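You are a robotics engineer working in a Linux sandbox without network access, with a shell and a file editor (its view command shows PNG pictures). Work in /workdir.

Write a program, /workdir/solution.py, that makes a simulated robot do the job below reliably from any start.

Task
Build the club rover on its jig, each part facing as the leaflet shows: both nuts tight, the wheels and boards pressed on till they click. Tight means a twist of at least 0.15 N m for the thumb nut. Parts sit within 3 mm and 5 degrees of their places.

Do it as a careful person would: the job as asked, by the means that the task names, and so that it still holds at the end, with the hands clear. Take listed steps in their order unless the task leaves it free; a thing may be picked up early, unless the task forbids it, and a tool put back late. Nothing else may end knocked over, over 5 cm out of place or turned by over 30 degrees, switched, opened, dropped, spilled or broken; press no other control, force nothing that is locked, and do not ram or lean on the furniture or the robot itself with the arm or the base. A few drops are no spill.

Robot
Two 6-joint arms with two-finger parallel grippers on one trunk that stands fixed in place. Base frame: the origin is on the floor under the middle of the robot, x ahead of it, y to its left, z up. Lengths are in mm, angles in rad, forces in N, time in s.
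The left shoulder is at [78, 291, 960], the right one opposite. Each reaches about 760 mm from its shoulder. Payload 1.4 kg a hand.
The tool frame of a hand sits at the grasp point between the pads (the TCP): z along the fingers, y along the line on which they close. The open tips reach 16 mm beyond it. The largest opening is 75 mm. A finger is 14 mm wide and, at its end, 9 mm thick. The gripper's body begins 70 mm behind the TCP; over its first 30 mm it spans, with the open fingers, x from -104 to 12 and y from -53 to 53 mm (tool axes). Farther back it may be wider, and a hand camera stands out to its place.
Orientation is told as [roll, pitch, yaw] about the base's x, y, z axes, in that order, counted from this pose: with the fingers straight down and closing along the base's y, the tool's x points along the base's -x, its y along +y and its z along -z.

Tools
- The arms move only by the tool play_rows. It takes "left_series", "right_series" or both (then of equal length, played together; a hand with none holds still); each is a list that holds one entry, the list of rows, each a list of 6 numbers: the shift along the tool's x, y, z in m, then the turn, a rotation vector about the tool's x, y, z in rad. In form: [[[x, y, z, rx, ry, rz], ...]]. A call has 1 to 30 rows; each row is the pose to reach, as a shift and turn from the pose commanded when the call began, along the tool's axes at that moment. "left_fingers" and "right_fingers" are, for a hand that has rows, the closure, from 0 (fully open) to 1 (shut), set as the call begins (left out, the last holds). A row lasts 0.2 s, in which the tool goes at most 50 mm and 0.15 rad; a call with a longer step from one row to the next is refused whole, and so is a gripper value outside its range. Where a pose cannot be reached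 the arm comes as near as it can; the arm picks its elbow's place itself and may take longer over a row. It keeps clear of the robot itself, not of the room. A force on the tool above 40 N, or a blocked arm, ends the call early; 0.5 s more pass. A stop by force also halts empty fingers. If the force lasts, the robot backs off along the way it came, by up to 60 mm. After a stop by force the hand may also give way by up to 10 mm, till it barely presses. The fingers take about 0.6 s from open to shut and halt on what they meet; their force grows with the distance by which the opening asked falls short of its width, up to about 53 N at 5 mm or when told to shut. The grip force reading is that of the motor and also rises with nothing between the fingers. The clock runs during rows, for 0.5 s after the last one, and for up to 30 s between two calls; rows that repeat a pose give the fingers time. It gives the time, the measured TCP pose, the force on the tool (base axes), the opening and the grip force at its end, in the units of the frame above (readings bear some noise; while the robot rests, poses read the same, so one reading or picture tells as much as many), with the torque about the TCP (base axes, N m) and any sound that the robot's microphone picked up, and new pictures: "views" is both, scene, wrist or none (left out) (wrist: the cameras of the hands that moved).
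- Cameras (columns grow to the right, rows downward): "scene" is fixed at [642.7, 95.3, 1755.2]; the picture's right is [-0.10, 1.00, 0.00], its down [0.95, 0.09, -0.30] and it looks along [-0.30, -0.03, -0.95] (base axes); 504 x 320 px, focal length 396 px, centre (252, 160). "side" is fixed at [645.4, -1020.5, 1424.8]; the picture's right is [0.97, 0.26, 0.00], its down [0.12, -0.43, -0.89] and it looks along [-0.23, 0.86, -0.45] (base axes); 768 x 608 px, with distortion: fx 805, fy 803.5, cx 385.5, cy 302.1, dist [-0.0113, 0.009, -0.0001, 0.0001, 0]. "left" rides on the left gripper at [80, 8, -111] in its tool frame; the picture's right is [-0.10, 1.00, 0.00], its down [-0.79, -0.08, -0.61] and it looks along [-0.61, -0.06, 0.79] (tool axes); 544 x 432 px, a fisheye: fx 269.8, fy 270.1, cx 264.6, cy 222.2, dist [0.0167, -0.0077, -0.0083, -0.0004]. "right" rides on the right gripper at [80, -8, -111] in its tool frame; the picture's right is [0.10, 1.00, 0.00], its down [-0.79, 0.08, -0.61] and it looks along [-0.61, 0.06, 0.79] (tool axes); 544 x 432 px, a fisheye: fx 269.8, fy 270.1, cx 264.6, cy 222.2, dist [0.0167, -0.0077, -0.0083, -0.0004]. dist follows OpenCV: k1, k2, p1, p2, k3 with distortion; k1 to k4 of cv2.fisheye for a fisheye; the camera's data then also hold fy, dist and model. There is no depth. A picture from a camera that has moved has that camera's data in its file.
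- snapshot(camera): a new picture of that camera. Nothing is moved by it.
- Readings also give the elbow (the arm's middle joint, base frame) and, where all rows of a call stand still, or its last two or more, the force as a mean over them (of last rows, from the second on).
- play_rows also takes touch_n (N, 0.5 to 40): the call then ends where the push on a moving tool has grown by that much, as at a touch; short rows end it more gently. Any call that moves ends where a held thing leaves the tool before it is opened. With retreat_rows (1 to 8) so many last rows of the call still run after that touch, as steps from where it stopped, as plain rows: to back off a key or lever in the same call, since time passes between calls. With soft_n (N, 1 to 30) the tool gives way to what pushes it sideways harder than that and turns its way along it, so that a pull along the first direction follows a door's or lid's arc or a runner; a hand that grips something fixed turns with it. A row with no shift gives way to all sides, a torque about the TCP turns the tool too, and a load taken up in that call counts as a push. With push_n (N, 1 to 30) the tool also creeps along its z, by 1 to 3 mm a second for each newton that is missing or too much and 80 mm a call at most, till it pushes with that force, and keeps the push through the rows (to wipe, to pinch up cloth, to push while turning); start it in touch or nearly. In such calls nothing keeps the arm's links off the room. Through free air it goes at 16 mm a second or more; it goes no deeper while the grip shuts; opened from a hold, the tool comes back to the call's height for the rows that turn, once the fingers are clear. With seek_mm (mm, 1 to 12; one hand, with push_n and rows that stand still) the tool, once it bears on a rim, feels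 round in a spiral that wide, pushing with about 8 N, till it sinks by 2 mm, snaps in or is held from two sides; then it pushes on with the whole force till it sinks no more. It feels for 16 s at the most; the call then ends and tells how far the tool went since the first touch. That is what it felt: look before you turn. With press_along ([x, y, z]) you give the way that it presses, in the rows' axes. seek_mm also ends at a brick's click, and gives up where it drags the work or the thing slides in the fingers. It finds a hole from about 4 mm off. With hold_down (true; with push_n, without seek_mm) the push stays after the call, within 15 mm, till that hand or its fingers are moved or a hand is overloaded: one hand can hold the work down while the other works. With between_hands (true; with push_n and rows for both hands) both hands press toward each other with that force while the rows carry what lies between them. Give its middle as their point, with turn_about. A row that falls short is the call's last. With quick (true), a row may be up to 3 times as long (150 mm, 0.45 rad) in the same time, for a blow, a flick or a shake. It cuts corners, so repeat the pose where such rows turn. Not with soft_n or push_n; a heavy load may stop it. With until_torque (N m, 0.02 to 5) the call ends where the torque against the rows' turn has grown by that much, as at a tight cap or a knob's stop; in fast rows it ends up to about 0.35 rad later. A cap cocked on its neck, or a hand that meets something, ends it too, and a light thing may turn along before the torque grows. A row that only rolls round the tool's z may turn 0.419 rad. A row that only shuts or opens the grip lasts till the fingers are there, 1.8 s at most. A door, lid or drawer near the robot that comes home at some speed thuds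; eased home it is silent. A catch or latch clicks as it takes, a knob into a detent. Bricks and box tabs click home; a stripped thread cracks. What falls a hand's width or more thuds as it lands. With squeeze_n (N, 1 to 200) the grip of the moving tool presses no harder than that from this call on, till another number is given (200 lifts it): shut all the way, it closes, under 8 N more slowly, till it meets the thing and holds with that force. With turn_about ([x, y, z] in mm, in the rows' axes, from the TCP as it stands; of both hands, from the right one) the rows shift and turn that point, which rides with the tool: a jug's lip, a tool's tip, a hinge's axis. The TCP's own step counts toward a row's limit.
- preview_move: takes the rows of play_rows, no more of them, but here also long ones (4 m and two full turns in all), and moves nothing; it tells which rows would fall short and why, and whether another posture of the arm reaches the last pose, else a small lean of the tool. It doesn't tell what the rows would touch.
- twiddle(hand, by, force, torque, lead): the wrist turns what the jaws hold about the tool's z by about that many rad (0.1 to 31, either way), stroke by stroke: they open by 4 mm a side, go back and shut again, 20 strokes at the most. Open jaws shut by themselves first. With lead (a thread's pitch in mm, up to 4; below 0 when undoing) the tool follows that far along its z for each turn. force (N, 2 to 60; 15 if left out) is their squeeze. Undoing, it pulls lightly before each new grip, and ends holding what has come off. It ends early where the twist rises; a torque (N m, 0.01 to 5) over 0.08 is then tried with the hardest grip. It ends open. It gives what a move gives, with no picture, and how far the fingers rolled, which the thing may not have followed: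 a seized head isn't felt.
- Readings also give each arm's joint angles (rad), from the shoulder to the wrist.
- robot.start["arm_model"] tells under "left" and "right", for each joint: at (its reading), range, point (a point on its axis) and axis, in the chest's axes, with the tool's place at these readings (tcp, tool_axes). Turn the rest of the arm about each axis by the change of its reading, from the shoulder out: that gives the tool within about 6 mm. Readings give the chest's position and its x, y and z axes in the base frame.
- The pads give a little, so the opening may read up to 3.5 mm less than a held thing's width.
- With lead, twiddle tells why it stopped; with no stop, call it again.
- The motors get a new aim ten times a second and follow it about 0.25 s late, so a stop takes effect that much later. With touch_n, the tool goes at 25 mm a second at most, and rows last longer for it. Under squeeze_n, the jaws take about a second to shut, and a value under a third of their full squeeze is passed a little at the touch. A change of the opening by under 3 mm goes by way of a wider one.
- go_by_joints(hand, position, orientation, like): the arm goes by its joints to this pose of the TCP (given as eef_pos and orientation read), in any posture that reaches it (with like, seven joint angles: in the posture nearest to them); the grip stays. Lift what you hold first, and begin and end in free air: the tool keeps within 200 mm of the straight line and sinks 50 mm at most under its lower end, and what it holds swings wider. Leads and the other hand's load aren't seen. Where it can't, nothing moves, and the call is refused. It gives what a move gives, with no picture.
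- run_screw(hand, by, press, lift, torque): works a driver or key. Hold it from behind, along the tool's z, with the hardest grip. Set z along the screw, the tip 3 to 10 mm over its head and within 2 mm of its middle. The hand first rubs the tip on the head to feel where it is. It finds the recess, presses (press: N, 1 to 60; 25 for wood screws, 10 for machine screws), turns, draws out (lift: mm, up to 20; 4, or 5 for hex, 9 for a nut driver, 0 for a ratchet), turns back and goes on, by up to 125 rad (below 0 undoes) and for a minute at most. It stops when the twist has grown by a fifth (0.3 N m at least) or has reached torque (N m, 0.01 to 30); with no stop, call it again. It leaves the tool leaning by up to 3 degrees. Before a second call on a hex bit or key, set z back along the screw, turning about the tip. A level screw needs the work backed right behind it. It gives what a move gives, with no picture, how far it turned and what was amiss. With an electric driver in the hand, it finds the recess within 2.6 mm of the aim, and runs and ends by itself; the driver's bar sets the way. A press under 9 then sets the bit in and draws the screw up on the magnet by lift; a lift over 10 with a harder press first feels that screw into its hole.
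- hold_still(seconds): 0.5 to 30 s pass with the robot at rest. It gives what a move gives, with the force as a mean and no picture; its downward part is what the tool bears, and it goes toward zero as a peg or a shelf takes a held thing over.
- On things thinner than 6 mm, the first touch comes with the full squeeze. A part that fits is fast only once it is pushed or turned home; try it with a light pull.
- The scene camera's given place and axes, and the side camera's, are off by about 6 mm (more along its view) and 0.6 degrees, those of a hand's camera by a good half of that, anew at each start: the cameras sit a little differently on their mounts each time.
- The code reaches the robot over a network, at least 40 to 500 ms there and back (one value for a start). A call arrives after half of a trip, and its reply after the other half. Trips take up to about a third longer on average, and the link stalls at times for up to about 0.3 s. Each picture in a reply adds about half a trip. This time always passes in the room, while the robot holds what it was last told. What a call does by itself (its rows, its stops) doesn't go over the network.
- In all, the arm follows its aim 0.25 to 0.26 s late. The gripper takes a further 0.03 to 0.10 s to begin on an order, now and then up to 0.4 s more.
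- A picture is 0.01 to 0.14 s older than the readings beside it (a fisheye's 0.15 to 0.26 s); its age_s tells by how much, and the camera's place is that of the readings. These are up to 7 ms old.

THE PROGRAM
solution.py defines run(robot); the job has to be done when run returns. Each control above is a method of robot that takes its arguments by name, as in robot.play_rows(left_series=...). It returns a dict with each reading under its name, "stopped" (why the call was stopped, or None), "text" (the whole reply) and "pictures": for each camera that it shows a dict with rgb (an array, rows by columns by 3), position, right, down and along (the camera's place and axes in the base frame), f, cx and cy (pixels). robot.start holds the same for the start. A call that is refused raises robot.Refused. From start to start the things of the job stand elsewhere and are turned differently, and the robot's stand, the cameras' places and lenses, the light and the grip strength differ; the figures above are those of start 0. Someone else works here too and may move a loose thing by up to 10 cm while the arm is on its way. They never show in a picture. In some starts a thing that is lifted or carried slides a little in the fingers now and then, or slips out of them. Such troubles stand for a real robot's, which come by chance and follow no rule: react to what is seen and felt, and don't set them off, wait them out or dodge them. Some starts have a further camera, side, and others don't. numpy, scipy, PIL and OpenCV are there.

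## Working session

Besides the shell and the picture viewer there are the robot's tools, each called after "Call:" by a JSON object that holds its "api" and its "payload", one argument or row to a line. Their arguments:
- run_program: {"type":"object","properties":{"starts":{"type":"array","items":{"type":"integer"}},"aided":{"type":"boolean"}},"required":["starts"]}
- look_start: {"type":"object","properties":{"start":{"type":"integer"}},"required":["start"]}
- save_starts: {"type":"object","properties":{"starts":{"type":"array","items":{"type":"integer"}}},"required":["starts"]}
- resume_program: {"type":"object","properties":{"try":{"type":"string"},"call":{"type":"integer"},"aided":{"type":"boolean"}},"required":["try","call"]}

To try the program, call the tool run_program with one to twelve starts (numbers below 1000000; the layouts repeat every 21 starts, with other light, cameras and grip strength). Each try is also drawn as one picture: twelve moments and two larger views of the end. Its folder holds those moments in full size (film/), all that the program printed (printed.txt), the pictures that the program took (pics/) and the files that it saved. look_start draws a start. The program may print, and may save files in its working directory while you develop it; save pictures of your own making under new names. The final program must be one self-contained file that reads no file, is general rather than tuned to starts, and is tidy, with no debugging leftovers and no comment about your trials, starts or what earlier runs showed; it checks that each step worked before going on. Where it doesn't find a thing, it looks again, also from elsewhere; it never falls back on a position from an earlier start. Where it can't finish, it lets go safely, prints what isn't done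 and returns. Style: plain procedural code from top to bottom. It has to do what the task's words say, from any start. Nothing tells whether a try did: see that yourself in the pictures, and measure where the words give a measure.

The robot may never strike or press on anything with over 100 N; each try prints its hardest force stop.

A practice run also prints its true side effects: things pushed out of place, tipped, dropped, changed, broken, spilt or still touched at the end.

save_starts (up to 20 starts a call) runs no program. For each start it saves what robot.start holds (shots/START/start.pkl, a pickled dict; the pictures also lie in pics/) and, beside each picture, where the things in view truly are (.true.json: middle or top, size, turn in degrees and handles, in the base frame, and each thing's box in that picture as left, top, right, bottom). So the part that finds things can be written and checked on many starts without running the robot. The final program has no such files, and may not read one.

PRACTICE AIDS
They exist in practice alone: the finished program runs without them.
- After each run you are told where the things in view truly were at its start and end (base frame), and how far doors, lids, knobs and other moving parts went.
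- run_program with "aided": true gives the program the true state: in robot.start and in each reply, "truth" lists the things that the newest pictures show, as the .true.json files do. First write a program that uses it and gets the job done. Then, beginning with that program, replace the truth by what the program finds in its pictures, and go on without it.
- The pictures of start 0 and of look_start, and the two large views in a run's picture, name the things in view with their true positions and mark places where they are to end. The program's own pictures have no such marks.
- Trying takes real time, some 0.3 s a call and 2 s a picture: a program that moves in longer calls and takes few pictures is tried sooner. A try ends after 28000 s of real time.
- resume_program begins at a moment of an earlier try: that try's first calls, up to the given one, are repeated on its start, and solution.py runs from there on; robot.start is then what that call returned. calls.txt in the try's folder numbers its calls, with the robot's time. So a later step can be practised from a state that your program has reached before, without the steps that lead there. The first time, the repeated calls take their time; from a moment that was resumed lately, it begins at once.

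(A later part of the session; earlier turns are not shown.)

```bash
cd /workdir/dev; cat src/h_move.py src/j_plan.py
```

```text
# ---------------------------------------------------------------- moving

ARM_BALLS = 11
STIFFNESS = np.array([80, 80, 80, 10, 10, 10]) * 1000.0
REST = {"left": np.array([0.9, -0.15, 1.45, 1.25, 0, 0]), "right": np.array([-0.9, -0.15, 1.45, 1.25, 0, 0])}


def take_readings(job, reply):
    for line in reply["text"].splitlines():
        if line.startswith("heard"):
            job.heard += line.replace(",", " ").split()[1:]
    for arm in job.arms.values():
        arm.q = joint_angles(arm.hand, read_pose(reply, arm.hand))[0]
        arm.gap = reply[arm.hand + "_finger_gap"]
        if arm.held is not None:
            arm.held.pose = actual(job, arm) @ arm.grip


def actual(job, arm):
    return true_tool(job, arm, arm.q)


def aimed(arm):
    return joint_angles(arm.hand, arm.aim)[0]


def commanded(job, arm):
    return true_tool(job, arm, aimed(arm))


def play(job, arm, path, gap=None, **options):
    """Plays rows of joint angles, and opens or shuts the fingers to `gap` as they begin. Gives the last reply."""
    aims = tool_pose(arm.hand, np.array(path))
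    if gap is not None:
        options[arm.hand + "_fingers"] = float(np.clip(1 - gap / 75, 0, 1))
    for first in range(0, len(aims), 30):
        batch = aims[first:first + 30]
        rows = to_step(inverse(arm.aim) @ batch) * (0.001, 0.001, 0.001, 1, 1, 1)
        try:
            reply = job.robot.play_rows(**{arm.hand + "_series": [rows.tolist()]}, **options)
        except job.robot.Refused as refusal:
            raise Trouble(f"a move of the {arm.hand} arm was refused: {refusal}") from refusal
        take_readings(job, reply)
        arm.aim = batch[-1]
        short = [f"{key}: {value}" for key, value in reply.items() if "out of reach" in key]
        if reply["stopped"] or short:
            arm.aim, arm.lost = read_pose(reply, arm.hand), True
        if short or (reply["stopped"] and "until_torque" not in options):
            raise Trouble(f"the {arm.hand} arm was stopped: {reply['stopped'] or short[0]}")
    return reply


def regain_aim(job, arm):
    """After a stop the commanded pose is known only roughly: command the present pose anew."""
    if arm.lost:
        aim = tool_pose(arm.hand, np.clip(arm.q, JOINT_LOW + 0.02, JOINT_HIGH - 0.02))
        angles = Rotation.from_matrix(aim[:3, :3] @ FINGERS_DOWN).as_euler("xyz")
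        try:
            take_readings(job, job.robot.go_by_joints(hand=arm.hand, position=aim[:3, 3].tolist(), orientation=angles.tolist()))
            arm.aim, arm.lost = aim, False
        except job.robot.Refused:
            pass


def timed(hand, path, pace):
    """Rows along a finely spaced path of joint angles: `pace` mm a row at most, easing in and out."""
    tools = tool_pose(hand, path)
    far, angle = apart(tools[:-1], tools[1:])
    run = np.r_[0, np.cumsum(np.maximum(far / pace, angle / min(8, pace / 3)) + 1e-9)]
    count = int(run[-1] + 1) + (run[-1] > 1.5)
    steps = np.ones(count)
    steps[[0, -1]] = 0.5
    at = np.cumsum(steps) / steps.sum() * run[-1]
    return np.stack([np.interp(at, run, angles) for angles in path.T], 1)


def between(start, end, count):
    """Poses on the straight way from one to another, both included."""
    step = to_step(inverse(start) @ end)
    poses = np.tile(EYE, (count, 1, 1))
    shares = np.linspace(0, 1, count)[:, None]
    poses[:, :3, :3], poses[:, :3, 3] = Rotation.from_rotvec(shares * step[3:]).as_matrix(), shares * step[:3]
    return start @ poses


def follow(job, arm, tools, pace=20.0, hold=0, gap=None, **options):
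    """Commands the tool along true poses."""
    rows = timed(arm.hand, np.r_[[aimed(arm)], joints_for(job, arm, np.array(tools)[1:])], pace)
    return play(job, arm, np.r_[rows, [rows[-1]] * hold] if hold else rows, gap, **options)


def glide(job, arm, goal, pace=20.0, hold=0, gap=None, **options):
    return follow(job, arm, between(commanded(job, arm), goal, 12), pace, hold, gap, **options)


def stay(job, arm, rows, gap=None, **options):
    return play(job, arm, [aimed(arm)] * rows, gap, **options)


def joints_for(job, arm, tools):
    q, room = solve(job, arm, tools)
    if np.min(room) < 0.002:
        raise Trouble(f"a pose is out of the {arm.hand} arm's reach")
    return q


def creep(job, arm, goal, rows=4, gap=None):
    """Goes slowly to a pose nearby in free air, and learns by how much the command must lead the soft joints."""
    q = joints_for(job, arm, goal)
    play(job, arm, np.linspace(aimed(arm), q + arm.lead, rows + 1)[1:], gap)
    arm.lead = arm.lead + 0.45 * (q - arm.q)


def hover(job, arm, goal, within, tries, spot=EYE):
    """Creeps until a spot on the tool is truly within so many mm of its goal, along each axis."""
    for _ in range(tries):
        creep(job, arm, goal, int(3 + apart(actual(job, arm), goal)[0] / 8))
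        if (np.abs((goal @ spot - actual(job, arm) @ spot)[:3, 3]) <= within).all():
            return True
    return False


def arm_spheres(job, arm, q, as_read=False):
    """Middles (one set for each row of q) and radii of spheres that cover an arm, truly or as its readings have it."""
    errors = arm.errors * (not as_read)
    upper, fore, wrist, flange, tool = link_poses(arm.hand, q + joint_errors(q, errors))
    hand = [(x, y, -75, 36) for x in (-80, -45, -10) for y in (-40, 0, 40)] + [(80, 0, -120, 28), (42, 0, -120, 22), (-44, 0, -125, 52)]
    hand += [(x, side * (arm.gap / 2 + 4), z, r) for side in SIDES for x, z, r in ((0, 9, 8), (-4, -3, 11), (-11, -18, 17), (-26, -36, 28))]
    hand += [(*carry(arm.grip, arm.held.kind.middle), arm.held.kind.radius)] if arm.held is not None else []
    groups = ((upper, [(0, 0, z, 48) for z in (70, 140, 200, 264)]), (fore, [(x, 0, 58, 46) for x in (50, 115, 180, 245)]),
              (wrist, [(0, 0, 74, 48), (-68, 0, 70, 44), (-45, 0, 30, 36)]), (tool, hand))
    middles = np.concatenate([carry(stand_pose(job, arm, errors) @ link, np.array(balls)[:, :3]) for link, balls in groups], -2)
    return middles, np.concatenate([np.array(balls)[:, 3] for _, balls in groups])


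def arms_apart(job, arm, q, other_q, balls=None):
    """Least distance from an arm at each row of q to the other arm, or to that one's first few spheres.

    The robot guards itself by its readings, so these must stay apart as well as the true arms.
    """
    gaps = []
    for as_read in (False, True):
        mine, radii = arm_spheres(job, arm, np.atleast_2d(q), as_read)
        theirs, their_radii = arm_spheres(job, job.arms[OTHER[arm.hand]], np.atleast_2d(other_q), as_read)
        gaps.append((norm(mine[:, :, None] - theirs[:, None, :balls]) - radii[:, None] - their_radii[:balls]).min((1, 2)))
    return np.min(gaps, 0)


def hand_points(arm):
    points = [pad_points(arm.gap)[::4], body_points(arm.gap)]
    return np.concatenate(points + ([carry(arm.grip, arm.held.kind.shape.corners)] if arm.held is not None else []))


def route(job, arm, goal_q):
    """A clear path of joint angles to the goal, or None. Where no plain way is clear, it first leads out of each end's narrows."""
    other, ends_q = job.arms[OTHER[arm.hand]], np.array([aimed(arm), goal_q])
    maps, points, ends = height_map(job, [arm.held, other.held]), hand_points(arm), true_tool(job, arm, ends_q)
    near, low = arms_apart(job, arm, ends_q, other.q), np.minimum(clearance(maps[0], ends, points), 0)
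    wrist_low = wrist_room(job, arm, ends_q, maps[1])

    def is_clear(path):
        tools = true_tool(job, arm, path)
        away = np.array([far + 2 * angle for far, angle in (apart(end, tools) for end in ends)])
        clear = np.where(away.min(0) > 45, clearance(maps[2], tools, points) > 12,
                         clearance(maps[0], tools, points) > np.minimum(away.min(0) / 4, 3) + low[away.argmin(0)] - 1)
        clear &= wrist_room(job, arm, path, maps[1]) > np.minimum((away / 5 + wrist_low[:, None] - 13).min(0), 20)
        return clear & (arms_apart(job, arm, path, other.q) > np.minimum((away / 5 + near[:, None] - 4).min(0), 35))
    random, exits = np.random.default_rng(0), [[q] for q in ends_q]
    for _ in range(5):
        outer = np.array([steps[-1] for steps in exits])
        for rise in (0, 25, 50, 90, 140, None):
            raised, room = solve(job, arm, shift(0, 0, rise or 0) @ true_tool(job, arm, outer))
            raised = np.where(room[:, None] > 0.03, raised, outer - np.eye(6)[1] * (140 if rise is None else rise) / 400)
            tucked = [np.r_[q[0], REST[arm.hand][1:]] for q in raised] if rise is None else []
            stops = exits[0] + [raised[0]] + tucked + [raised[1]] + exits[1][::-1]
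            path = np.concatenate([np.linspace(a, b, int(np.abs(a - b).max() / 0.025) + 2) for a, b in zip(stops, stops[1:])])
            if is_clear(path).all():
                return path
        for steps in exits:
            tried = np.clip(steps[-1] + random.normal(0, 0.11, (80, 6)), JOINT_LOW + (0.05, 0.05, 0.35, 0.05, 0.05, 0.05), JOINT_HIGH - 0.05)
            room = np.minimum(clearance(maps[2], true_tool(job, arm, tried), points), arms_apart(job, arm, tried, other.q))
            room = np.minimum(room, 70) - 30 * norm(tried - steps[-1])
            steps += next(([q] for q in tried[np.argsort(-room)[:25]] if is_clear(np.linspace(steps[-1], q, 12)).all()), [])
    return None


def way_to(job, arm, goal_q):
    """A clear path to these joint angles, or None. The other arm makes way if it must."""
    regain_aim(job, arm)
    other = job.arms[OTHER[arm.hand]]
    path = route(job, arm, goal_q) if arms_apart(job, arm, goal_q, other.q)[0] > 45 or other.held is not None else None
    if path is None and other.held is None and goal_q is not REST[arm.hand] and park(job, other):
        path = route(job, arm, goal_q)
    return path


def travel(job, arm, goal_q, gap=None):
    path = way_to(job, arm, goal_q)
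    if path is None:
        raise Trouble(f"the {arm.hand} arm finds no clear way")
    rows = timed(arm.hand, path, 44)
    play(job, arm, np.r_[rows, rows[-1:]], gap)
    arm.lead = 0.6 * (goal_q - arm.q)


def park(job, arm):
    """Takes an arm out of the way. Tells whether it had to move."""
    away = norm(arm.q - REST[arm.hand]) > 0.1
    if away:
        travel(job, arm, REST[arm.hand])
    return away


def travel_to(job, arm, goal, gap=None):
    travel(job, arm, joints_for(job, arm, goal), gap)


def look(job, arm):
    """A picture from a hand, once the soft arm has come to rest."""
    time.sleep(0.6)
    picture = job.robot.snapshot(camera=arm.hand)["pictures"][arm.hand]
    arm.q = joint_angles(arm.hand, camera_pose(picture) @ inverse(arm.mount))[0]
    if arm.held is not None:
        arm.held.pose = actual(job, arm) @ arm.grip
    view = hand_view(job, arm, picture)
    if arm.held is not None:
        arm.held.pose = actual(job, arm) @ arm.grip
    return view


def look_from(job, arm, q):
    """The picture from these joint angles, or None if the arm can't get there."""
    try:
        travel(job, arm, q)
    except Trouble:
        return None
    return hands_seen_from(job, look(job, arm))


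def viewpoints(job, arm, target, distances):
    """Joint angles at which the hand's camera sees a point from clear air, with the lines of sight."""
    choices = np.arange(0, 360, 15), (-20, -5, 10, 25, 40, 55), distances, (0.1, 0.35, 0.58), (-0.3, 0, 0.3)
    headings, tilts, fars, rises, asides = [values.ravel() for values in np.meshgrid(*choices)]
    tools = turn(2, np.radians(headings)) @ turn(1, -np.radians(tilts)) @ pose_of(FINGERS_DOWN, (0, 0, 0))
    cameras = tools @ mount_pose(arm)
    sights = (cameras @ turn(1, asides) @ turn(0, rises))[:, :3, 2]
    tools[:, :3, 3] = target - sights * fars[:, None] - cameras[:, :3, 3]
    q, room = solve(job, arm, tools)
    on_stand = carry(job.jig @ tools, np.array([(0, 0, 0), (80, 0, -111), (-90, 0, -80)]))[..., 0].min(1) < 205
    good = (room > 0.08) & ~on_stand & (sights[:, 2] < -0.3)
    heights = np.maximum(height_map(job, [arm.held])[2], MAT + 45)
    good[good] = np.minimum(clearance(heights, tools[good], hand_points(arm)), wrist_room(job, arm, q[good], heights)) > 20
    return q[good], sights[good], fars[good]


def force_offset(job, arm, q, point, force):
    """How far the joints' command must lead for the soft joints to press with a force at a point."""
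    tool = true_tool(job, arm, q)
    moved = true_tool(job, arm, q + 1e-4 * np.eye(6)) @ inverse(tool)
    return (carry(moved, point[None])[:, 0] - point) @ force / 1e-4 / STIFFNESS


def start_job(robot):
    job = Record(robot=robot, parts=new_parts(), heard=[], chassis=EYE, setting=SETTING, leaflet=[shift(side * 80, 172, 0) for side in SIDES],
                 arms={hand: new_arm(robot.start, hand) for hand in HANDS})
    job.jig, _ = find_jig(robot.start["pictures"]["scene"])
    return job


# ---------------------------------------------------------------- choosing grasps

def grasps_for(kind):
    if kind.grasps is None:
        kind.grasps = grasps_of(kind.shape, kind.pinches)
    return kind.grasps


def some_grasps(grasps, chosen):
    return Record(poses=grasps.poses[chosen], widths=grasps.widths[chosen], costs=grasps.costs[chosen])


def seat_costs(job, arm, part, grasps, maps):
    """For each grasp the cost of bringing the part into its place, and the part's pose there.

    The part goes the last `drop` mm without the fingers needing room. The clamp's holes allow a slant.
    """
    slants = np.array((0, 4, -4, 8, -8) if part.kind is CLAMP else (0,))
    seats = job.chassis @ shift(-part.way * part.drop) @ part.home @ turn(0, np.radians(slants))[:, None] @ part.kind.turns
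    seats = seats.reshape(-1, 4, 4)
    sunk = shift(1.5 * part.way - 2.5 * UP) if part.kind is WHEEL else EYE
    cost = grasp_table(job, arm, grasps, sunk @ seats, maps, 2, -part.way * (part.stroke + 8 - part.drop))[0]
    cost += np.repeat(np.abs(slants) / 8, len(part.kind.turns))[:, None]
    return cost.min(0), seats[cost.argmin(0)]


def free_spots(job, part, maps):
    """A few well separated spots on the mat where there is room to lay the part down, out of the wheels' way, the best first."""
    free = (maps[1] < MAT + 1) & (maps[0] > MAT - 0.01)
    room = cv2.distanceTransform(free.astype(np.uint8), cv2.DIST_L2, 3)
    spots = np.mgrid[-330:331:10, -140:121:10].reshape(2, -1).T
    spare = room[spots[:, 1] - MAP_CORNER[1], spots[:, 0] - MAP_CORNER[0]] - part.kind.radius
    feet = carry(inverse(job.jig), np.array(list(ARM_FOOT.values())))[:, :2]
    awkward = np.abs(norm(spots[:, None] - feet) - 400)
    spare[(np.abs(spots[:, 0]) < 130 + part.kind.radius) & (spots[:, 1] > 25 - part.kind.radius)] = 0
    cost = np.where(spare > 4, awkward.min(1) / 100 + awkward.max(1) / 200 - np.minimum(spare, 30) / 20, np.inf)
    chosen = []
    while np.isfinite(cost.min()) and len(chosen) < 4:
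        chosen.append(spots[cost.argmin()])
        cost[norm(spots - chosen[-1]) < 90] = np.inf
    return chosen


def set_downs(job, part, maps):
    """Poses in which the part may be laid down on the way, each with a cost for the chance that it topples."""
    for spot in free_spots(job, part, maps):
        for rest in part.kind.rests:
            if rest.tipping > 9:
                round_on_top = part.kind.round_about is not None and abs(rest.pose[2, part.kind.round_about]) > 0.9
                for yaw in range(0, 1 if round_on_top else 360, 30):
                    yield shift(*spot, MAT) @ turn(2, np.radians(yaw)) @ rest.pose, 3 + 12 / rest.tipping


def thinned(cost, count):
    """Indices of the cheapest few grasps and of an even choice among the other possible ones."""
    possible = np.flatnonzero(np.isfinite(cost))
    return np.r_[possible[np.argsort(cost[possible])[:count // 4]], possible[::len(possible) // count + 1]]


def meeting_poses(job):
    """Poses of a part, turned every way, low over the bench between the two arms."""
    poses = np.tile(EYE, (1500, 1, 1))
    poses[:, :3, :3] = Rotation.random(len(poses), random_state=0).as_matrix()
    poses[:, :3, 3] = carry(inverse(job.jig), np.array([(420, 0, 880), (480, 0, 890), (390, 0, 900)]))[np.arange(len(poses)) % 3]
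    return poses


def hands_apart(giving, width, takings, widths):
    """The least distance between a gripper on a part and another one at each of these grasps, also while that one comes."""
    space = np.zeros(len(takings))
    for other in np.unique(widths):
        points = np.r_[pad_points(other + 10)[::2], pad_points(other, False)[:40], body_points(other + 10)[::2]]
        poses = inverse(giving) @ takings[widths == other]
        poses = np.float32([poses, shift(0, 0, 14) @ poses, poses @ shift(0, 0, -14)])
        space[widths == other] = distance_to_gripper(carry(poses, np.float32(points)), width).min((0, 2))
    return space


def meeting_room(job, arm, tools):
    """The room that an arm has to its limits at these poses in the air and on the way to them."""
    room = np.minimum(solve(job, arm, tools)[1], solve(job, arm, tools @ shift(0, 0, -STANDOFF - 20))[1])
    return np.where(tools[..., 2, 2] < 0.1, room, 0)


def meeting_ease(job, giver, giving, taking, poses, maps):
    """How well two hands can hold a part at each of these poses: the least of their margins, 1 being ample."""
    taker = job.arms[OTHER[giver.hand]]
    holds = (giver, poses @ giving), (taker, poses @ taking)
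    q, other_q = [solve(job, arm, tools)[0] for arm, tools in holds]
    margins = [meeting_room(job, arm, tools) / 0.6 for arm, tools in holds]
    margins += [clearance(maps[2], tools, body_points(40)[::2]) / 70 for _, tools in holds]
    margins += [arms_apart(job, giver, q, other_q, ARM_BALLS) / 70, arms_apart(job, taker, other_q, q, ARM_BALLS) / 70]
    return np.min(margins, 0)


def best_meeting(job, giver, giving, taking, pose, maps):
    random = np.random.default_rng(0)
    for size in np.geomspace(1, 0.3, 6):
        steps = random.normal(0, size, (100, 6)) * (25, 25, 25, 0.15, 0.15, 0.15)
        tried = pose @ np.array([EYE] + [from_step(step) for step in steps])
        ease = meeting_ease(job, giver, giving, taking, tried, maps)
        pose = tried[(np.minimum(ease, 0.9) - tried[:, 2, 3] / 600).argmax()]
    return pose


def hand_overs(job, giver, grasps, givings, to_go, maps):
    """For grasps of one hand, the cheapest way on by the other hand: cost, the other's grasp, and where they meet."""
    meetings, takings = meeting_poses(job), np.unique(thinned(to_go, 50))
    taken = some_grasps(grasps, takings)
    their_room = meeting_room(job, job.arms[OTHER[giver.hand]], meetings[:, None] @ taken.poses)
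    for index in givings if len(takings) else ():
        giving = grasps.poses[index]
        room = np.minimum(meeting_room(job, giver, meetings @ giving)[:, None], their_room)
        space = hands_apart(giving, grasps.widths[index], taken.poses, taken.widths)
        cost = to_go[takings] + 2 * taken.poses[:, :3, 2] @ giving[:3, 2] + np.maximum(9 - space, 0) / 2 + 0.4 / np.maximum(room.max(0), 0.1)
        cost[(space < 2) | (room.max(0) < 0.15)] = np.inf
        for choice in np.argsort(cost)[:min(3, np.isfinite(cost).sum())]:
            poses = meetings[np.argsort(-room[:, choice])[:8]]
            ease = meeting_ease(job, giver, giving, taken.poses[choice], poses, maps)
            if ease.max() > 0.25:
                yield index, cost[choice] + 4, takings[choice], poses[ease.argmax()]
                break


def for_both_arms(job, costs, *arguments):
    """A table of costs and one of poses, a row for each arm."""
    return map(np.array, zip(*[costs(job, arm, *arguments) for arm in job.arms.values()]))


def plan_move(job, part):
    """The next move with a part: which arm takes it how, who takes it over, and where it goes. None if there is none.

    The move is final if it ends at the part's place. Otherwise the part is laid down to be grasped anew.
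    """
    maps, grasps, turns = height_map(job, [part]), grasps_for(part.kind), part.kind.turns
    takes, lying = for_both_arms(job, grasp_costs, grasps, part.pose @ turns, maps)
    to_go, goals = for_both_arms(job, seat_costs, part, grasps, maps)
    takes += np.random.default_rng(part.tries).random(takes.shape) * min(part.tries, 3) * 0.4
    final, passed_to = np.ones(to_go.shape, bool), np.full(to_go.shape, -1)
    if (takes + to_go).min() > 7.5 and np.isfinite(takes).any():
        chosen = np.unique(np.concatenate([thinned(cost, 70) for cost in (*takes, *to_go, grasps.costs)]))
        grasps = some_grasps(grasps, chosen)
        takes, lying, to_go, goals, final, passed_to = [table[:, chosen] for table in (takes, lying, to_go, goals, final, passed_to)]
        stops = [(*for_both_arms(job, grasp_costs, grasps, pose @ turns, maps), risk) for pose, risk in set_downs(job, part, maps)]
        direct, seats = to_go.copy(), goals.copy()
        for givings in (takes + np.inf, takes, np.min([takes] + [stop[0] for stop in stops], 0)):
            for hand, arm in enumerate(job.arms.values()):
                for index, cost, taking, pose in hand_overs(job, arm, grasps, np.unique(thinned(givings[hand], 60)), direct[1 - hand], maps):
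                    if cost < to_go[hand, index]:
                        to_go[hand, index], goals[hand, index], passed_to[hand, index] = cost, pose, taking
            for cost, poses, risk in stops * 3:
                through = cost + (cost + to_go).min() + risk
                better = through < to_go
                to_go[better], goals[better], final[better], passed_to[better] = through[better], poses[better], False, -1
            if (takes + to_go).min() < 12:
                break
    hand, index = np.unravel_index((takes + to_go).argmin(), takes.shape)
    if not np.isfinite(to_go[hand, index]) or takes[hand, index] > 4.5:
        return None
    move = Record(arm=job.arms[HANDS[hand]], grasp=grasps.poses[index], width=grasps.widths[index], start=lying[hand, index],
                  goal=goals[hand, index], final=final[hand, index], taker=None, true=None)
    move.cost = (takes + to_go).min()  #dbg
    taking = passed_to[hand, index]
    if taking >= 0:
        move.goal = best_meeting(job, move.arm, move.grasp, grasps.poses[taking], move.goal, maps)
        move.taker = Record(arm=job.arms[HANDS[1 - hand]], grasp=grasps.poses[taking], width=grasps.widths[taking], start=move.goal,
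                            goal=seats[1 - hand, taking], final=True, true=None)
    return move


# ---------------------------------------------------------------- parts that lie awkwardly

MOST_SKEW = np.radians(36)


@lru_cache(None)
def close_hull(hand, gap):
    """Points on a gripper's body and on the very barrel of its camera."""
    body, barrel = body_points(gap), rod("grey", 2, (0, 0), (-26, 21), (2, 21), sides=8)
    return np.r_[body[body[:, 0] < 60], carry(shift(80, 8 if hand == "left" else -8, -111) @ turn(1, -0.657), barrel.corners)]


def pinched_span(points, inset):
    """Where points, given in the tool's frame, begin and end between fingers that are taken as `inset` smaller all round."""
    x, y, z = np.moveaxis(points, -1, 0)
    between_fingers = (z < 16 - inset) & (x < 7 - inset) & (x > np.minimum(1.2 * z - 20, -7) + inset)
    return np.where(between_fingers, y, 99).min(1), np.where(between_fingers, y, -99).max(1)


def rate_askew(job, arm, part, true, skews, maps):
    """For true grasps changed by small steps: the new grasps, their widths, and how many mm they have to spare."""
    poses = np.tile(EYE, (len(skews), 1, 1))
    poses[:, :3, :3], poses[:, :3, 3] = Rotation.from_rotvec(skews[:, 3:]).as_matrix(), skews[:, :3]
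    poses = true.poses @ poses
    skin = np.r_[appearances(part.kind)[0].reshape(-1, 3)[::53], part.kind.shape.points[::len(part.kind.shape.points) // 400 + 1]]
    local = carry(np.float32(inverse(poses)), np.float32(skin))
    low, high = pinched_span(local, -2)
    poses[:, :3, 3] += poses[:, :3, 1] * (low + high)[:, None] / 2
    widths, tools = np.clip(np.ceil((high - low) / 2) * 2, 4, 70), part.pose @ poses
    bite = sum(np.clip(np.diff(pinched_span(local, inset), axis=0)[0] - true.widths + 4, -2, 2) for inset in (2, 3.5, 5)) / 2 + 1.5
    q, reach = solve(job, arm, np.array([tools, shift(0, 0, 25) @ tools, tools @ shift(0, 0, -STANDOFF)]))
    reach = np.minimum((reach - 0.015) * 70, wrist_room(job, arm, q, maps[1]) - 8).min(0)
    spare = np.min([bite, reach, 68 - high + low, local[..., 2].min(1) + 38, (MOST_SKEW - norm(skews[:, 3:])) * 40], 0)
    for width in np.unique(widths):
        chosen, gap = widths == width, min(width + 6, 75)
        spare[chosen] = np.min([spare[chosen], clearance(maps[1], tools[chosen], close_hull(arm.hand, gap)) - 1,
                                2 * clearance(maps[0], tools[chosen], pad_points(gap)) + 1], 0)
    return poses, widths, spare


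def plan_askew(job, part, maps):
    """A grasp that misses a pinch's direction by some degrees, or None. It serves to lift a part that no true grasp reaches."""
    grasps, random, options = grasps_for(part.kind), np.random.default_rng(part.tries), []
    grasps = Record(poses=(part.kind.turns[:, None] @ grasps.poses).reshape(-1, 4, 4), widths=np.tile(grasps.widths, len(part.kind.turns)))
    downward = np.flatnonzero((part.pose @ grasps.poses)[:, 2, 2] < -0.3)
    for arm in job.arms.values():
        index, skews = random.choice(downward, 5000), np.zeros((5000, 6))
        for size in np.geomspace(1, 0.1, 9):
            skews += random.normal(0, size, skews.shape) * (3, 0, 2, 0.3, 0.15, 0.3)
            true = Record(poses=grasps.poses[index], widths=grasps.widths[index])
            poses, widths, spare = rate_askew(job, arm, part, true, skews, maps)
            slope = np.abs((part.pose @ poses)[:, 2, 1])
            best = np.argsort(4 * slope + 2 * norm(skews[:, 3:]) + np.maximum(norm(skews[:, :3]) - 5, 0) - spare)[:int(20 + 100 * size)]
            options.append(Record(arm=arm, grasp=poses[best[0]], width=widths[best[0]], start=part.pose, spare=spare[best[0]],
                                  true=Record(grasp=true.poses[best[0]], width=true.widths[best[0]]),
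                                  cost=9 - spare[best[0]] + 4 * slope[best[0]] + 2 * norm(skews[best[0], 3:])))
            index, skews = [np.repeat(table[best], 800 // len(best), 0) for table in (index, skews)]
    job.askew = max(options, key=lambda option: option.spare)  #dbg
    return min((option for option in options if option.spare > -2), key=lambda option: option.cost, default=None)


def plan_fetch(job, part):
    """The surest grasp, true or else askew, to lift a part from where it lies, wherever it may go then. None if there is none."""
    maps, grasps = height_map(job, [part]), grasps_for(part.kind)
    costs, lying = for_both_arms(job, grasp_costs, grasps, part.pose @ part.kind.turns, maps, 4)
    costs += np.random.default_rng(part.tries).random(costs.shape) * min(part.tries, 3) * 0.3
    hand, index = np.unravel_index(costs.argmin(), costs.shape)
    if costs.min() > 4.5:
        return plan_askew(job, part, maps)
    return Record(arm=job.arms[HANDS[hand]], grasp=grasps.poses[index], width=grasps.widths[index], start=lying[hand, index],
                  true=None, cost=costs.min())
```

```bash
cd /workdir/dev; cat src/l_turn.py src/m_main.py src/i_find.py src/g_clear.py
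```

```text
# ---------------------------------------------------------------- tightening a nut

NUT_OPENING, NUT_TWIST, THREAD_PITCH = 38.0, 0.22, 0.8


def plan_strokes(job, part):
    """The arm and grasp that can turn a nut farthest, with the nut's poses along one clockwise stroke."""
    maps, grasps = height_map(job, [part]), grasps_for(NUT)
    seat = job.chassis @ shift(0, 0, 2.5) @ part.home
    poses, best = seat @ turn(2, -np.radians(np.arange(0, 720, 6))), None
    for arm in job.arms.values():
        cost, tools = grasp_table(job, arm, grasps, poses[:60], maps, (NUT_OPENING - 22.7) / 2, (0, 0, 6))
        cost, swing = np.r_[cost, cost], np.tile(solve(job, arm, tools)[0][..., 5], (2, 1))
        for length in range(24, 5, -1):
            windows = np.lib.stride_tricks.sliding_window_view(np.arange(120), length)[:60]
            total = cost[windows].mean(1) + cost[windows].max(1) / 2 + 40 / length
            total[np.abs(np.diff(swing[windows], axis=1)).max(1) > 0.5] = np.inf
            first, grasp = np.unravel_index(total.argmin(), total.shape)
            if total[first, grasp] < (best.cost if best else np.inf):
                best = Record(cost=total[first, grasp], arm=arm, grasp=grasps.poses[grasp], poses=poses[windows[first]])
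    if best is None:
        raise Trouble(f"no hand can turn the {part.name}")
    return best


def stroke(job, arm, plan, height, push):
    """Turns the nut through one stroke and swings the open fingers back. Gives the angle turned, and whether the twist stopped it."""
    sweep = np.radians(6) * (len(plan.poses) - 1)
    angles = np.linspace(0, sweep, int(sweep / 0.135) + 2)
    nuts = shift(0, 0, height) @ job.chassis @ plan.start @ turn(2, -angles)
    q = joints_for(job, arm, nuts @ plan.grasp)
    if np.abs((actual(job, arm) - nuts[0] @ plan.grasp)[:3, 3]).max() > 2.2:
        hover(job, arm, nuts[0] @ plan.grasp, 2.2, 2)
    rows = q + np.linspace(1, 0, len(q))[:, None] * arm.lead + [force_offset(job, arm, row, nuts[0, :3, 3], -push * UP) for row in q]
    stay(job, arm, 2, 0, squeeze_n=50)
    if not 19 < arm.gap < 25:
        raise Trouble("the nut is not between the fingers")
    reply = play(job, arm, rows[1:], until_torque=NUT_TWIST)
    reached = norm(q - arm.q).argmin()
    print(f" [{np.degrees(angles[reached]):.0f} {wrench(job, arm)[5]:.2f} g{arm.gap} z{(actual(job, arm) - nuts[reached] @ plan.grasp)[2, 3]:.1f}{' STOP' * bool(reply['stopped'])}]", end="")  #dbg
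    back = (q + np.linspace(1, 0, len(q))[:, None] * arm.lead)[:reached:2][::-1]
    play(job, arm, np.r_[[q[reached]] * 2, back, q[:1] + arm.lead], NUT_OPENING, quick=True)
    arm.lead = arm.lead + 0.4 * (q[0] - arm.q)
    return angles[reached], bool(reply["stopped"])


def tighten(job, part):
    """Turns a nut down, stroke by stroke, until it has twice in a row withstood the twist."""
    plan = plan_strokes(job, part)
    arm, plan.start = plan.arm, inverse(job.chassis) @ plan.poses[0]
    standoff = plan.poses[0] @ plan.grasp @ shift(0, 0, -STANDOFF)
    print("## tighten", arm.hand, show(standoff), len(plan.poses) * 6, "t", job.robot.last["time_s"])  #dbg
    park(job, job.arms[OTHER[arm.hand]])
    travel_to(job, arm, standoff, NUT_OPENING)
    refit_chassis(job, [look(job, arm)])
    creep(job, arm, standoff @ shift(0, 0, STANDOFF - 14))
    turned, withstood, height = 0, 0, way_to_go(job, part)
    while withstood < (2 if turned > 9 * np.pi or height < 2 else 4) and turned < 18 * np.pi:
        left = np.clip(height - 2.3 - THREAD_PITCH * turned / (2 * np.pi), 0, 2.5)
        angle, stopped = stroke(job, arm, plan, left, 1.5 if turned < 6 and height > 3 else 0.3)
        turned, withstood = turned + angle, (withstood + 1) * stopped
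    creep(job, arm, standoff, 5)
    print(" TIGHT", round(turned / 2 / np.pi, 1), "t", job.robot.last["time_s"])  #dbg
    part.pose, part.fast = job.chassis @ shift(0, 0, 1) @ part.home, withstood >= 2
    views = [look(job, arm)]
    views += [view for view in [watch(job, arm, part)] if view]
    refit_chassis(job, views)
    check_place(job, part, views)


# ---------------------------------------------------------------- the job

TRIES = 10


def draw_back(job, arm):
    """Takes a hand a little way back and up from whatever it is near."""
    regain_aim(job, arm)
    tool = actual(job, arm)
    if clearance(height_map(job, [arm.held])[2], tool, hand_points(arm)) < 15:
        back = -arm.held.way * 14 if arm.held is not None and way_to_go(job, arm.held) is not None else -tool[:3, 2] * 20
        for step in (back, back + 15 * UP):
            with suppress(Trouble):
                creep(job, arm, shift(step) @ tool, 5)


def recover(job):
    """Gets both hands empty and clear after something went wrong."""
    for arm in sorted(job.arms.values(), key=lambda arm: arm.held is not None):
        with suppress(Trouble):
            if arm.held is not None and arm.gap < arm.width - 6:
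                part, arm.held = arm.held, None
                lose_sight_of(part)
                part.pose, part.spot[2] = None, MAT + 10
            elif arm.held is not None and way_to_go(job, arm.held) is not None:
                relax(job, arm)
                release(job, arm)
            elif arm.held is None:
                stay(job, arm, 2, min(75, max(arm.gap + 6, 20)))
            draw_back(job, arm)
            if arm.held is not None:
                put_aside(job, arm)
        if arm.held is not None:
            with suppress(Trouble):
                release(job, arm)


def set_back(job, part, trouble):
    print(f"{trouble}; trying again")
    part.tries += 1
    recover(job)
    lose_sight_of(part)


def build_in(job, part):
    """Works on a part until it is in its place."""
    for _ in range(TRIES):
        try:
            locate(job, part)
            if part.kind is NUT and way_to_go(job, part) is not None:
                tighten(job, part)
            else:
                move_part(job, part)
        except Trouble as trouble:
            set_back(job, part, trouble)
        if part.done:
            return
    raise Trouble(f"the {part.name} could not be built in")


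def barred_later(job, number):
    """Whether a part is harder to get at once the parts before it are built in than it is now."""
    built = [Record(**{**vars(part), "pose": part.home}) for part in job.parts[:number]]
    later = plan_fetch(Record(**{**vars(job), "parts": built + job.parts[number:]}), job.parts[number])
    now = plan_fetch(job, job.parts[number]) if later is None or later.true is not None else None
    return now is not None and (later is None or now.cost < later.cost - 0.5)


def fetch_early(job):
    """Takes to the open mat those parts which the half-built rover would bar the hands from."""
    for number, part in enumerate(job.parts):
        for _ in range(3):
            try:
                if part.pose is None:
                    locate(job, part)
                if not barred_later(job, number):
                    break
                locate(job, part)
                fetch(job, part, plan_fetch(job, part))
            except Trouble as trouble:
                set_back(job, part, trouble)


def look_round(job):
    """Learns how the arms stand and where the parts lie."""
    for arm in job.arms.values():
        park(job, arm)
    views = survey(job, bench_points())
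    for arm in job.arms.values():
        calibrate_mount(arm, [view for view in views if view.hand == arm.hand])
    find_leaflet(job, views)
    find_parts(job, views)
    for part in job.parts:
        if part.pose is None:
            with suppress(Trouble):
                locate(job, part)


def run(robot):
    job = start_job(robot)
    try:
        look_round(job)
        fetch_early(job)
        for part in job.parts:
            build_in(job, part)
    except Trouble as trouble:
        print(f"Giving up: {trouble}.")
        recover(job)
    for arm in job.arms.values():
        with suppress(Trouble):
            park(job, arm)
    missing = [part.name for part in job.parts if not part.done]
    print("Not done: " + ", ".join(missing) + "." if missing else "The rover is built.")


# ---------------------------------------------------------------- finding the parts

def surroundings(job, part):
    return [(job.setting, EYE)] + known_parts(job, part)


def hands_seen_from(job, view):
    """The view, with the robot's own stand and other gripper among the things that may hide something."""
    other = job.arms[OTHER[view.hand]]
    view.near = view.near[:1] + [(gripper(other.gap), actual(job, other)), (ROBOT_PLATE, inverse(job.jig))]
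    return view


def refit(job, part, pose, views, doubt=(3, 3, 3, 0.08, 0.08, 0.08), reaches=(8, 4, 2)):
    return fit_edges(part.kind.shape, pose, views, surroundings(job, part), doubt, reaches, shift(part.kind.middle))


def refit_widely(job, part, pose, views, far, angle):
    """Fits a part whose pose may be off by about so many mm and rad."""
    random, middle = np.random.default_rng(0), shift(part.kind.middle)
    doubt = np.array([far] * 3 + [angle] * 3)
    best = refit(job, part, pose, views, doubt * 0.7)
    for step in random.normal(0, 0.7, (14 if best.score < 0.5 else 0, 6)) * doubt:
        found = fit_edges(part.kind.shape, pose @ middle @ from_step(step) @ inverse(middle), views, surroundings(job, part),
                          doubt * 0.7, (8, 4, 2), middle, pose)
        best = found if found.score > 1.03 * best.score else best
    return best


def laid_flat(job, part, pose):
    """The resting pose next to this one if the floor under the part is level, else None."""
    kind = part.kind
    corners = carry(pose, kind.shape.corners)
    floors = corners[:, 2] - clearance(height_map(job, [part])[0], pose, kind.shape.corners[:, None])
    low = corners[:, 2] < corners[:, 2].min() + 3
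    for rest in kind.rests:
        ups = (rest.pose @ kind.turns)[:, 2, :3]
        up = pose[:3, :3] @ ups[(ups @ pose[2, :3]).argmax()]
        if up[2] > np.cos(np.radians(9)):
            middle = carry(pose, kind.middle)
            flat = shift(middle) @ from_step(np.r_[0, 0, 0, np.cross(up, (0, 0, 1))]) @ shift(-middle) @ pose
            drop = carry(flat, kind.shape.corners)[:, 2].min() - floors[low].max()
            if abs(drop) < 3 and (floors[low] > floors[low].max() - 0.5).mean() > 0.3:
                return shift(0, 0, -drop) @ flat
    return None


def refit_lying(job, part, pose, views, reaches=(6, 3, 2)):
    """Fits a loose part, flat on the floor if it seems to lie so."""
    found = refit(job, part, pose, views, (2, 2, 1, 0.04, 0.04, 0.04), reaches)
    flat = laid_flat(job, part, found.pose)
    if flat is not None:
        pivot = inverse(flat) @ shift(carry(flat, part.kind.middle))
        lying = fit_edges(part.kind.shape, flat, views, surroundings(job, part), (2, 2, 0.2, 0.001, 0.001, 0.04), (3, 2), pivot)
        if lying.score > 0.88 * found.score:
            return lying
    return found


def refit_held(job, arm, views):
    """Fits the held part, which can hardly move but along the pads. Where it doesn't fit, it may have slid there."""
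    def fit(slide):
        grip = from_step(slide) @ arm.grip
        return fit_edges(arm.held.kind.shape, actual(job, arm) @ grip, views, surroundings(job, arm.held),
                         (1.5, 0.6, 1.5, 0.015, 0.06, 0.015), (8, 4, 2), inverse(grip))
    found = fit(np.zeros(6))
    if found.score < 0.4:
        slid = max((fit(np.array([x, 0, z, 0, angle, 0])) for x in (-4, 0, 4) for z in (-1, 4) for angle in (-0.22, 0, 0.22)),
                   key=lambda found: found.score)
        if slid.score > 1.2 * found.score:
            return slid
    return found


def refit_chassis(job, views):
    """The chassis has some play in the jig; the parts that are built in go with it."""
    found = fit_edges(CHASSIS, job.chassis, views, [(BENCH, EYE)] + known_parts(job), (0.7, 0.7, 0.1, 0.001, 0.001, 0.007), (4, 2), shift(0, 0, DECK))
    if found.score > 0.25:
        for part in job.parts:
            if part.done:
                part.pose = found.pose @ inverse(job.chassis) @ part.pose
        job.chassis = found.pose
        job.setting = model(BENCH.solids + [moved(solid, found.pose) for solid in CHASSIS.solids], 3)
    return found.score


# ---------------------------------------------------------------- keeping clear

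STANDOFF = 35.0
MAP_CORNER, MAP_SIZE = np.array([-700, -620]), (1400, 1100)
ROBOT_PLATE = model([box("grey", (-200, 180), 930, (800, 858))] + [
    rod("grey", 2, ARM_FOOT[hand][:2], (858, 130), (1010, 130), sides=8) for hand in HANDS], 50)
STUD_ROOM = model([rod("steel", 2, (side * STUD[0], STUD[1]), (DECK, 13), (STUD_TOP + 1, 13), sides=8) for side in SIDES], 50)
LEAFLET = model([box("paper", 432, (7 * n - 3, 200), (TABLE, TABLE + 12 * n + 12)) for n in range(23)], 50)
WRIST_MOTOR = rod("grey", 0, (0, 74), (-100, 64), (-70, 64), (-40, 64), sides=8)
CLUTTER = model([box("black", (400, 640), (75, 500), (TABLE, 800)), box("black", (-520, -385), (85, 300), (TABLE, 753))], 50)


def height_map(job, without=()):
    """Heights of all that stands on the bench, a cell a millimetre: with a small margin and with a wider one."""
    things = [(job.setting, EYE), (STUD_ROOM, job.chassis), (CLUTTER, EYE), (ROBOT_PLATE, inverse(job.jig))]
    things += [(LEAFLET, pose) for pose in job.leaflet]
    things += [(part.kind.shape, part.pose) for part in job.parts if part.pose is not None and not any(part is p for p in without)]
    tops = [carry(pose, solid.corners) for shape, pose in things for solid in shape.solids]
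    heights = np.full(MAP_SIZE[::-1], TABLE, np.float32)
    for corners in sorted(tops, key=lambda corners: corners[:, 2].max()):
        outline_ = cv2.convexHull(np.round(corners[:, :2] - MAP_CORNER).astype(np.int32))
        cv2.fillConvexPoly(heights, outline_, float(max(TABLE, corners[:, 2].max())))
    return [cv2.dilate(heights, np.ones((size, size))) for size in (1, 7, 25)]


def clearance(heights, poses, points):
    """Least height above the map of points that ride on each pose."""
    places = carry(poses.astype(np.float32), points.astype(np.float32))
    cells = np.clip((places[..., :2] - MAP_CORNER + 0.5).astype(np.int32), 0, np.array(MAP_SIZE) - 1)
    return (places[..., 2] - heights[cells[..., 1], cells[..., 0]]).min(-1)


def wrist_room(job, arm, q, heights):
    """Least height above the map of the wrist's motor, which stands out behind the hand."""
    wrists = stand_pose(job, arm, arm.errors) @ link_poses(arm.hand, q + joint_errors(q, arm.errors))[2]
    return clearance(heights, wrists, WRIST_MOTOR.corners)


def opening_for(width):
    return min(75.0, width + 14)


def reach_cost(job, arm, tools, maps):
    q, room = solve(job, arm, tools)
    room[room > 0] *= wrist_room(job, arm, q[room > 0], maps[1]) > 10
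    return np.where(room > 0.035, 0.06 / np.maximum(room, 0.01), np.inf)


def grasp_table(job, arm, grasps, poses, maps, slack, lift):
    """The cost of each grasp on a part at each of these poses (infinite: it can't be had), and the tool's poses.

    The fingers need `slack` of room on each side, and the hand must also reach the pose shifted by `lift`.
    """
    tools = poses[:, None] @ grasps.poses
    cost = np.where(tools[..., 2, 2] < -0.45, grasps.costs + 1 + tools[..., 2, 2], np.inf)
    for change in (lambda t: t, lambda t: shift(lift) @ t, lambda t: t @ shift(0, 0, -STANDOFF)):
        left = np.isfinite(cost)
        cost[left] += reach_cost(job, arm, change(tools[left]), maps) / 3
    for width in np.unique(grasps.widths):
        for points, tight, wide, need in hand_hull(width, slack):
            left = np.isfinite(cost) & (grasps.widths == width)
            if left.any():
                cost[left] += np.where(clearance(maps[tight], tools[left], points) > need, 0, np.inf)
                left &= np.isfinite(cost)
                cost[left] += np.clip(1 - clearance(maps[wide], tools[left], points) / (4 * need), 0, 1) * 0.7
    return cost, tools


@lru_cache(None)
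def hand_hull(width, slack):
    """Points on the gripper's body and on its fingers, each with the maps to check them on and the room they need."""
    gap = min(75, width + 2 * slack)
    return (body_points(gap), 1, 2, 3), (np.r_[pad_points(gap), pad_points(width, False)[:30]], 0, 1, 1)


def grasp_costs(job, arm, grasps, poses, maps, slack=5, lift=(0, 0, 25)):
    """For each grasp its least cost on a part at any of these poses, and the part's pose that gives it."""
    cost = grasp_table(job, arm, grasps, poses, maps, slack, lift)[0]
    return cost.min(0), poses[cost.argmin(0)]
```

```bash
cd /workdir/dev; cat full.py; cat ex.py; cat sm.py; cat lg.sh; cat sub.py; ls /workdir; ls /workdir/tries 2>/dev/null | tail -5
```

```text
import sys; sys.path.insert(0,'/workdir/dev')
from ex import *
import contextlib
def run(robot):
    with open('log.txt','w') as f, contextlib.redirect_stdout(f): job=trial(robot,range(11))
    print([p.name for p in job.parts if not p.done])
# experiment helpers: truth-aided starts and logging
from dv import *
import lib, time
class Spy:
    def __init__(s,r): s.r=r; s.start=r.start; s.Refused=r.Refused; s.last=r.start; s.n=0; s.loud=True
    def __getattr__(s,name):
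        def f(**k):
            rep=getattr(s.r,name)(**k); s.n+=1
            if name!='snapshot':
                s.last=rep
                extra=[l for l in rep['text'].split('\n') if l and not l.startswith(('left_','right_','chest','time','stops so far','left joints','right joints','truth'))]
                if extra and s.loud: print(' >>',s.n,[e[:150] for e in extra],end=' ')
            return rep
        return f
VIEWS=[]
_hv=lib.hand_view
def hv(job,arm,p):
    v=_hv(job,arm,p); v.tool=actual(job,arm); v.gap=arm.gap; v.q=arm.q; v.call=job.robot.n; v.ogap=job.arms[OTHER[arm.hand]].gap; v.chassis=job.chassis; v.parts=[(p.name,p.pose) for p in job.parts]; VIEWS.append(v); return v
lib.hand_view=hv
def slim(v):
    return Record(**{**vars(v),'image':None,'rgb':cv2.imencode('.jpg',v.rgb,[cv2.IMWRITE_JPEG_QUALITY,97,cv2.IMWRITE_JPEG_SAMPLING_FACTOR,cv2.IMWRITE_JPEG_SAMPLING_FACTOR_444])[1],'near':[],'nearp':[T for _,T in v.near],'ogap':getattr(v,'ogap',75)})
def fat(v):
    if v.rgb.ndim<3:
        v.rgb=cv2.imdecode(v.rgb,1); P=v.nearp
        v.near=list(zip([gripper(v.gap),gripper(v.ogap),ROBOT_PLATE],P[::2] if len(P) in(2,5) else P))
    set_gain(v,v.gain); return v
def save():
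    pickle.dump([slim(v) for v in VIEWS],open('views.pkl','wb'))
def loadviews(run):
    return [fat(v) for v in pickle.load(open(f'/workdir/runs/{run}/views.pkl','rb'))]
NAMES={'battery holder':'battery holder','motor':'gear motor','clamp':'motor clamp','thumb nut':'thumb nut','wheel':'drive wheel','controller':'controller board','line sensor':'line sensor','sonar':'sonar module'}
def rel(T,H):
    d=to_step(inverse(shift(H[:3,3]))@T@inverse(pose_of(H[:3,:3],(0,0,0)))); return np.r_[d[:3],np.degrees(d[3:])].round(1)
def wrench(job,arm):
    r=job.robot.last; R=job.jig[:3,:3].T; return np.r_[R@np.array(r.get(arm.hand+'_mean force',r[arm.hand+'_wrist_force'])),R@np.array(r[arm.hand+'_wrist_torque'])]
def ckpt(job,name):
    d=dict(leaflet=job.leaflet,jig=job.jig,chassis=job.chassis,setting=job.setting,n=job.robot.n,parts=[{k:[slim(x) for x in v] if k=='views' else v for k,v in vars(p).items() if k in('pose','done','tries','fast','spot','views','plain','origin')} for p in job.parts],
      arms={h:{**vars(a),'held':None if a.held is None else [p is a.held for p in job.parts].index(True)} for h,a in job.arms.items()})
    pickle.dump(d,open(f'ck_{name}.pkl','wb')); print('CKPT',name,job.robot.n,'t',job.robot.last['time_s'])
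def restore(robot,run,name):
    d=pickle.load(open(f'/workdir/runs/{run}/ck_{name}.pkl','rb')); job=Record(robot=Spy(robot) if robot else None,heard=[],jig=d['jig'],chassis=d.get('chassis',EYE),setting=d.get('setting',SETTING),parts=new_parts(),arms={},leaflet=d.get('leaflet',[shift(x,184,0) for x in (-40,40)]))
    if robot: job.robot.n=d['n']
    for p,e in zip(job.parts,d['parts']): vars(p).update(e); p.views=[fat(v) for v in p.views]
    for h,a in d['arms'].items():
        job.arms[h]=Record(**{'lead':np.zeros(6),**a})
        if a['held'] is not None: job.arms[h].held=job.parts[a['held']]
    return job
def layout(robot):
    T=robot.start['truth']; T=T['things'] if isinstance(T,dict) else T
    c=np.array([t['centre'] for t in T if t['name']=='battery holder'][0])
    return int(np.argmin([norm(c-[t['centre'] for t in things(s) if t['name']=='battery holder'][0]) for s in range(21)]))
def show(T):
    z=T[:3,2]; return f"c{'XYZ'[abs(T[:3,1]).argmax()]} t{np.degrees(np.arccos(-z[2])):.0f}@{np.degrees(np.arctan2(z[1],z[0])):.0f}"
lib.rel,lib.show,lib.wrench=rel,show,wrench
def trial(robot,which,first=None,early=True):
    import traceback
    job=first or start_job(Spy(robot))
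    try:
        if first is None: look_round(job); ckpt(job,'0'); early and fetch_early(job); ckpt(job,'E')
        for k in which:
            try: build_in(job,job.parts[k])
            except Trouble as e: print('GAVE UP',e); recover(job)
            ckpt(job,str(k+1))
        for arm in job.arms.values():
            with suppress(Trouble): park(job,arm)
    except Exception: traceback.print_exc(file=sys.stdout)
    save(); print('DONE',[(p.name[:8],p.done) for k,p in enumerate(job.parts) if k in which],'t',job.robot.last['time_s'])
    return job
TRACE=[]
_play=lib.play
def play_(job,arm,path,gap=None,**o):
    import inspect
    try: return _play(job,arm,path,gap,**o)
    finally:
        TRACE.append(Record(n=job.robot.n,t=job.robot.last['time_s'],hand=arm.hand,who='<'.join(f.function for f in inspect.stack(0)[1:4]),actual=actual(job,arm),cmd=commanded(job,arm),
            free=true_tool(job,arm,aimed(arm)-arm.lead),gap=arm.gap,w=wrench(job,arm),rows=len(path),q=arm.q,aim=aimed(arm)))
lib.play=play=play_
_save=save
def save():
    _save(); pickle.dump(TRACE,open('trace.pkl','wb'))
AWK={0:[9,10],1:[9],2:[5],3:[10],5:[5,9],6:[4],8:[10],9:[9,10],10:[8],13:[8,10],14:[8],15:[5,7],16:[0],17:[4],18:[8],20:[8,10]}
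def fetchx(robot,which,first=None,rounds=4,early=True):
    import traceback
    job=first or start_job(Spy(robot))
    try:
        if first is None: look_round(job); ckpt(job,'0'); early and fetch_early(job); ckpt(job,'E')
        for k in which:
            part=job.parts[k]
            for n in range(rounds+1):
                try:
                    locate(job,part); print('AT',part.name,part.pose[:3,3].round(),part.pose[2,:3].round(2),'yaw',np.degrees(np.arctan2(part.pose[1,0],part.pose[0,0])).round())
                    ckpt(job,f'{k}_{n}')
                    m=plan_move(job,part)
                    if m is not None and m.final and m.true is None: print('READY',round(m.cost,1)); break
                    if n<rounds: move_part(job,part)
                except Trouble as e:
                    print(e,'; again'); part.tries+=1; recover(job); lose_sight_of(part)
    except Exception: traceback.print_exc(file=sys.stdout)
    save(); print('DONE t',job.robot.last['time_s'])
    return job
import sys,glob,re
for r in sorted(glob.glob(f'/workdir/runs/{sys.argv[1]}*')):
    print('==',r.split('/')[-1]); out=[]; cur=''
    for l in open(r+'/log.txt'):
        l=l.rstrip()
        notes=[m for m in re.findall(r">> \d+ \[.*?\]",l) if ('heard: snap' not in m or 'pop' in m) and 'torque grew' not in m]
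        if l.startswith('##'):
            if 'over to' in l: cur+=' OVER'+l[10:]
            else: out.append(cur); cur=re.sub(r'\.\d$','',l[3:]).replace('thumb ','').replace(' holder','')
        elif l.startswith(' closely'): cur+=' c'
        elif l.startswith('  hover'): cur+=' +' if 'True' in l[-8:] else ' -'
        elif l.startswith(' END') or ' END ' in l: cur+=' END'+re.sub(r'\s+',' ',re.search(r'END (\S+ \[.*?\])',l).group(1)).replace('[ ','[')
        elif l.startswith('  push') or l.startswith(' >>') and 'push' in l: cur+=' p'+re.findall(r'push (\S+)',l)[-1]
        elif l.startswith(' [') and 'TIGHT' in l: cur+=' '+''.join('S' if 'STOP' in s else '.' for s in re.findall(r'\[\d+ .*?\]',l))+l[l.index('TIGHT')+5:].split(' t ')[0]
        g=re.search(r'grip (\S+) \d+ \[(.*?)\]',l)
        if g:
            v=[abs(float(x)) for x in g.group(2).split()]
            if max(v[:3])>4.5 or max(v[3:])>7 or float(g.group(1))<.33: cur+=f' slid({g.group(1)},{max(v[:3])},{max(v[3:])})'
        for n in notes: cur+=' '+n[:110]
        m=re.search(r'((the|a|no) [a-z][^\]]*; trying again)|GAVE UP.*|Traceback.*|^\w*Error.*',l)
        if m: cur+=' !!'+m.group(0)[:140]
        if l.startswith('DONE'): cur+='\nDONE '+''.join('1' if 'True' in x else '0' for x in l.split('),'))+l[l.rindex(' t '):]
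    print('\n'.join(out+[cur]))
for r in /workdir/runs/$1*; do echo == $(basename $r); cut -c1-${2:-230} $r/log.txt | grep -v -E '^CKPT|^ find' ; done
def sub(f,a,b):
    p='/workdir/dev/src/'+f; s=open(p).read(); assert a in s,(f,a); open(p,'w').write(s.replace(a,b))
def cut(f,a,b,new):
    p='/workdir/dev/src/'+f; s=open(p).read(); i=s.index(a); j=s.index(b,i+1) if b else len(s); open(p,'w').write(s[:i]+new+s[j:])
dev
pics
runs
shots
solution.py
start0
v
```

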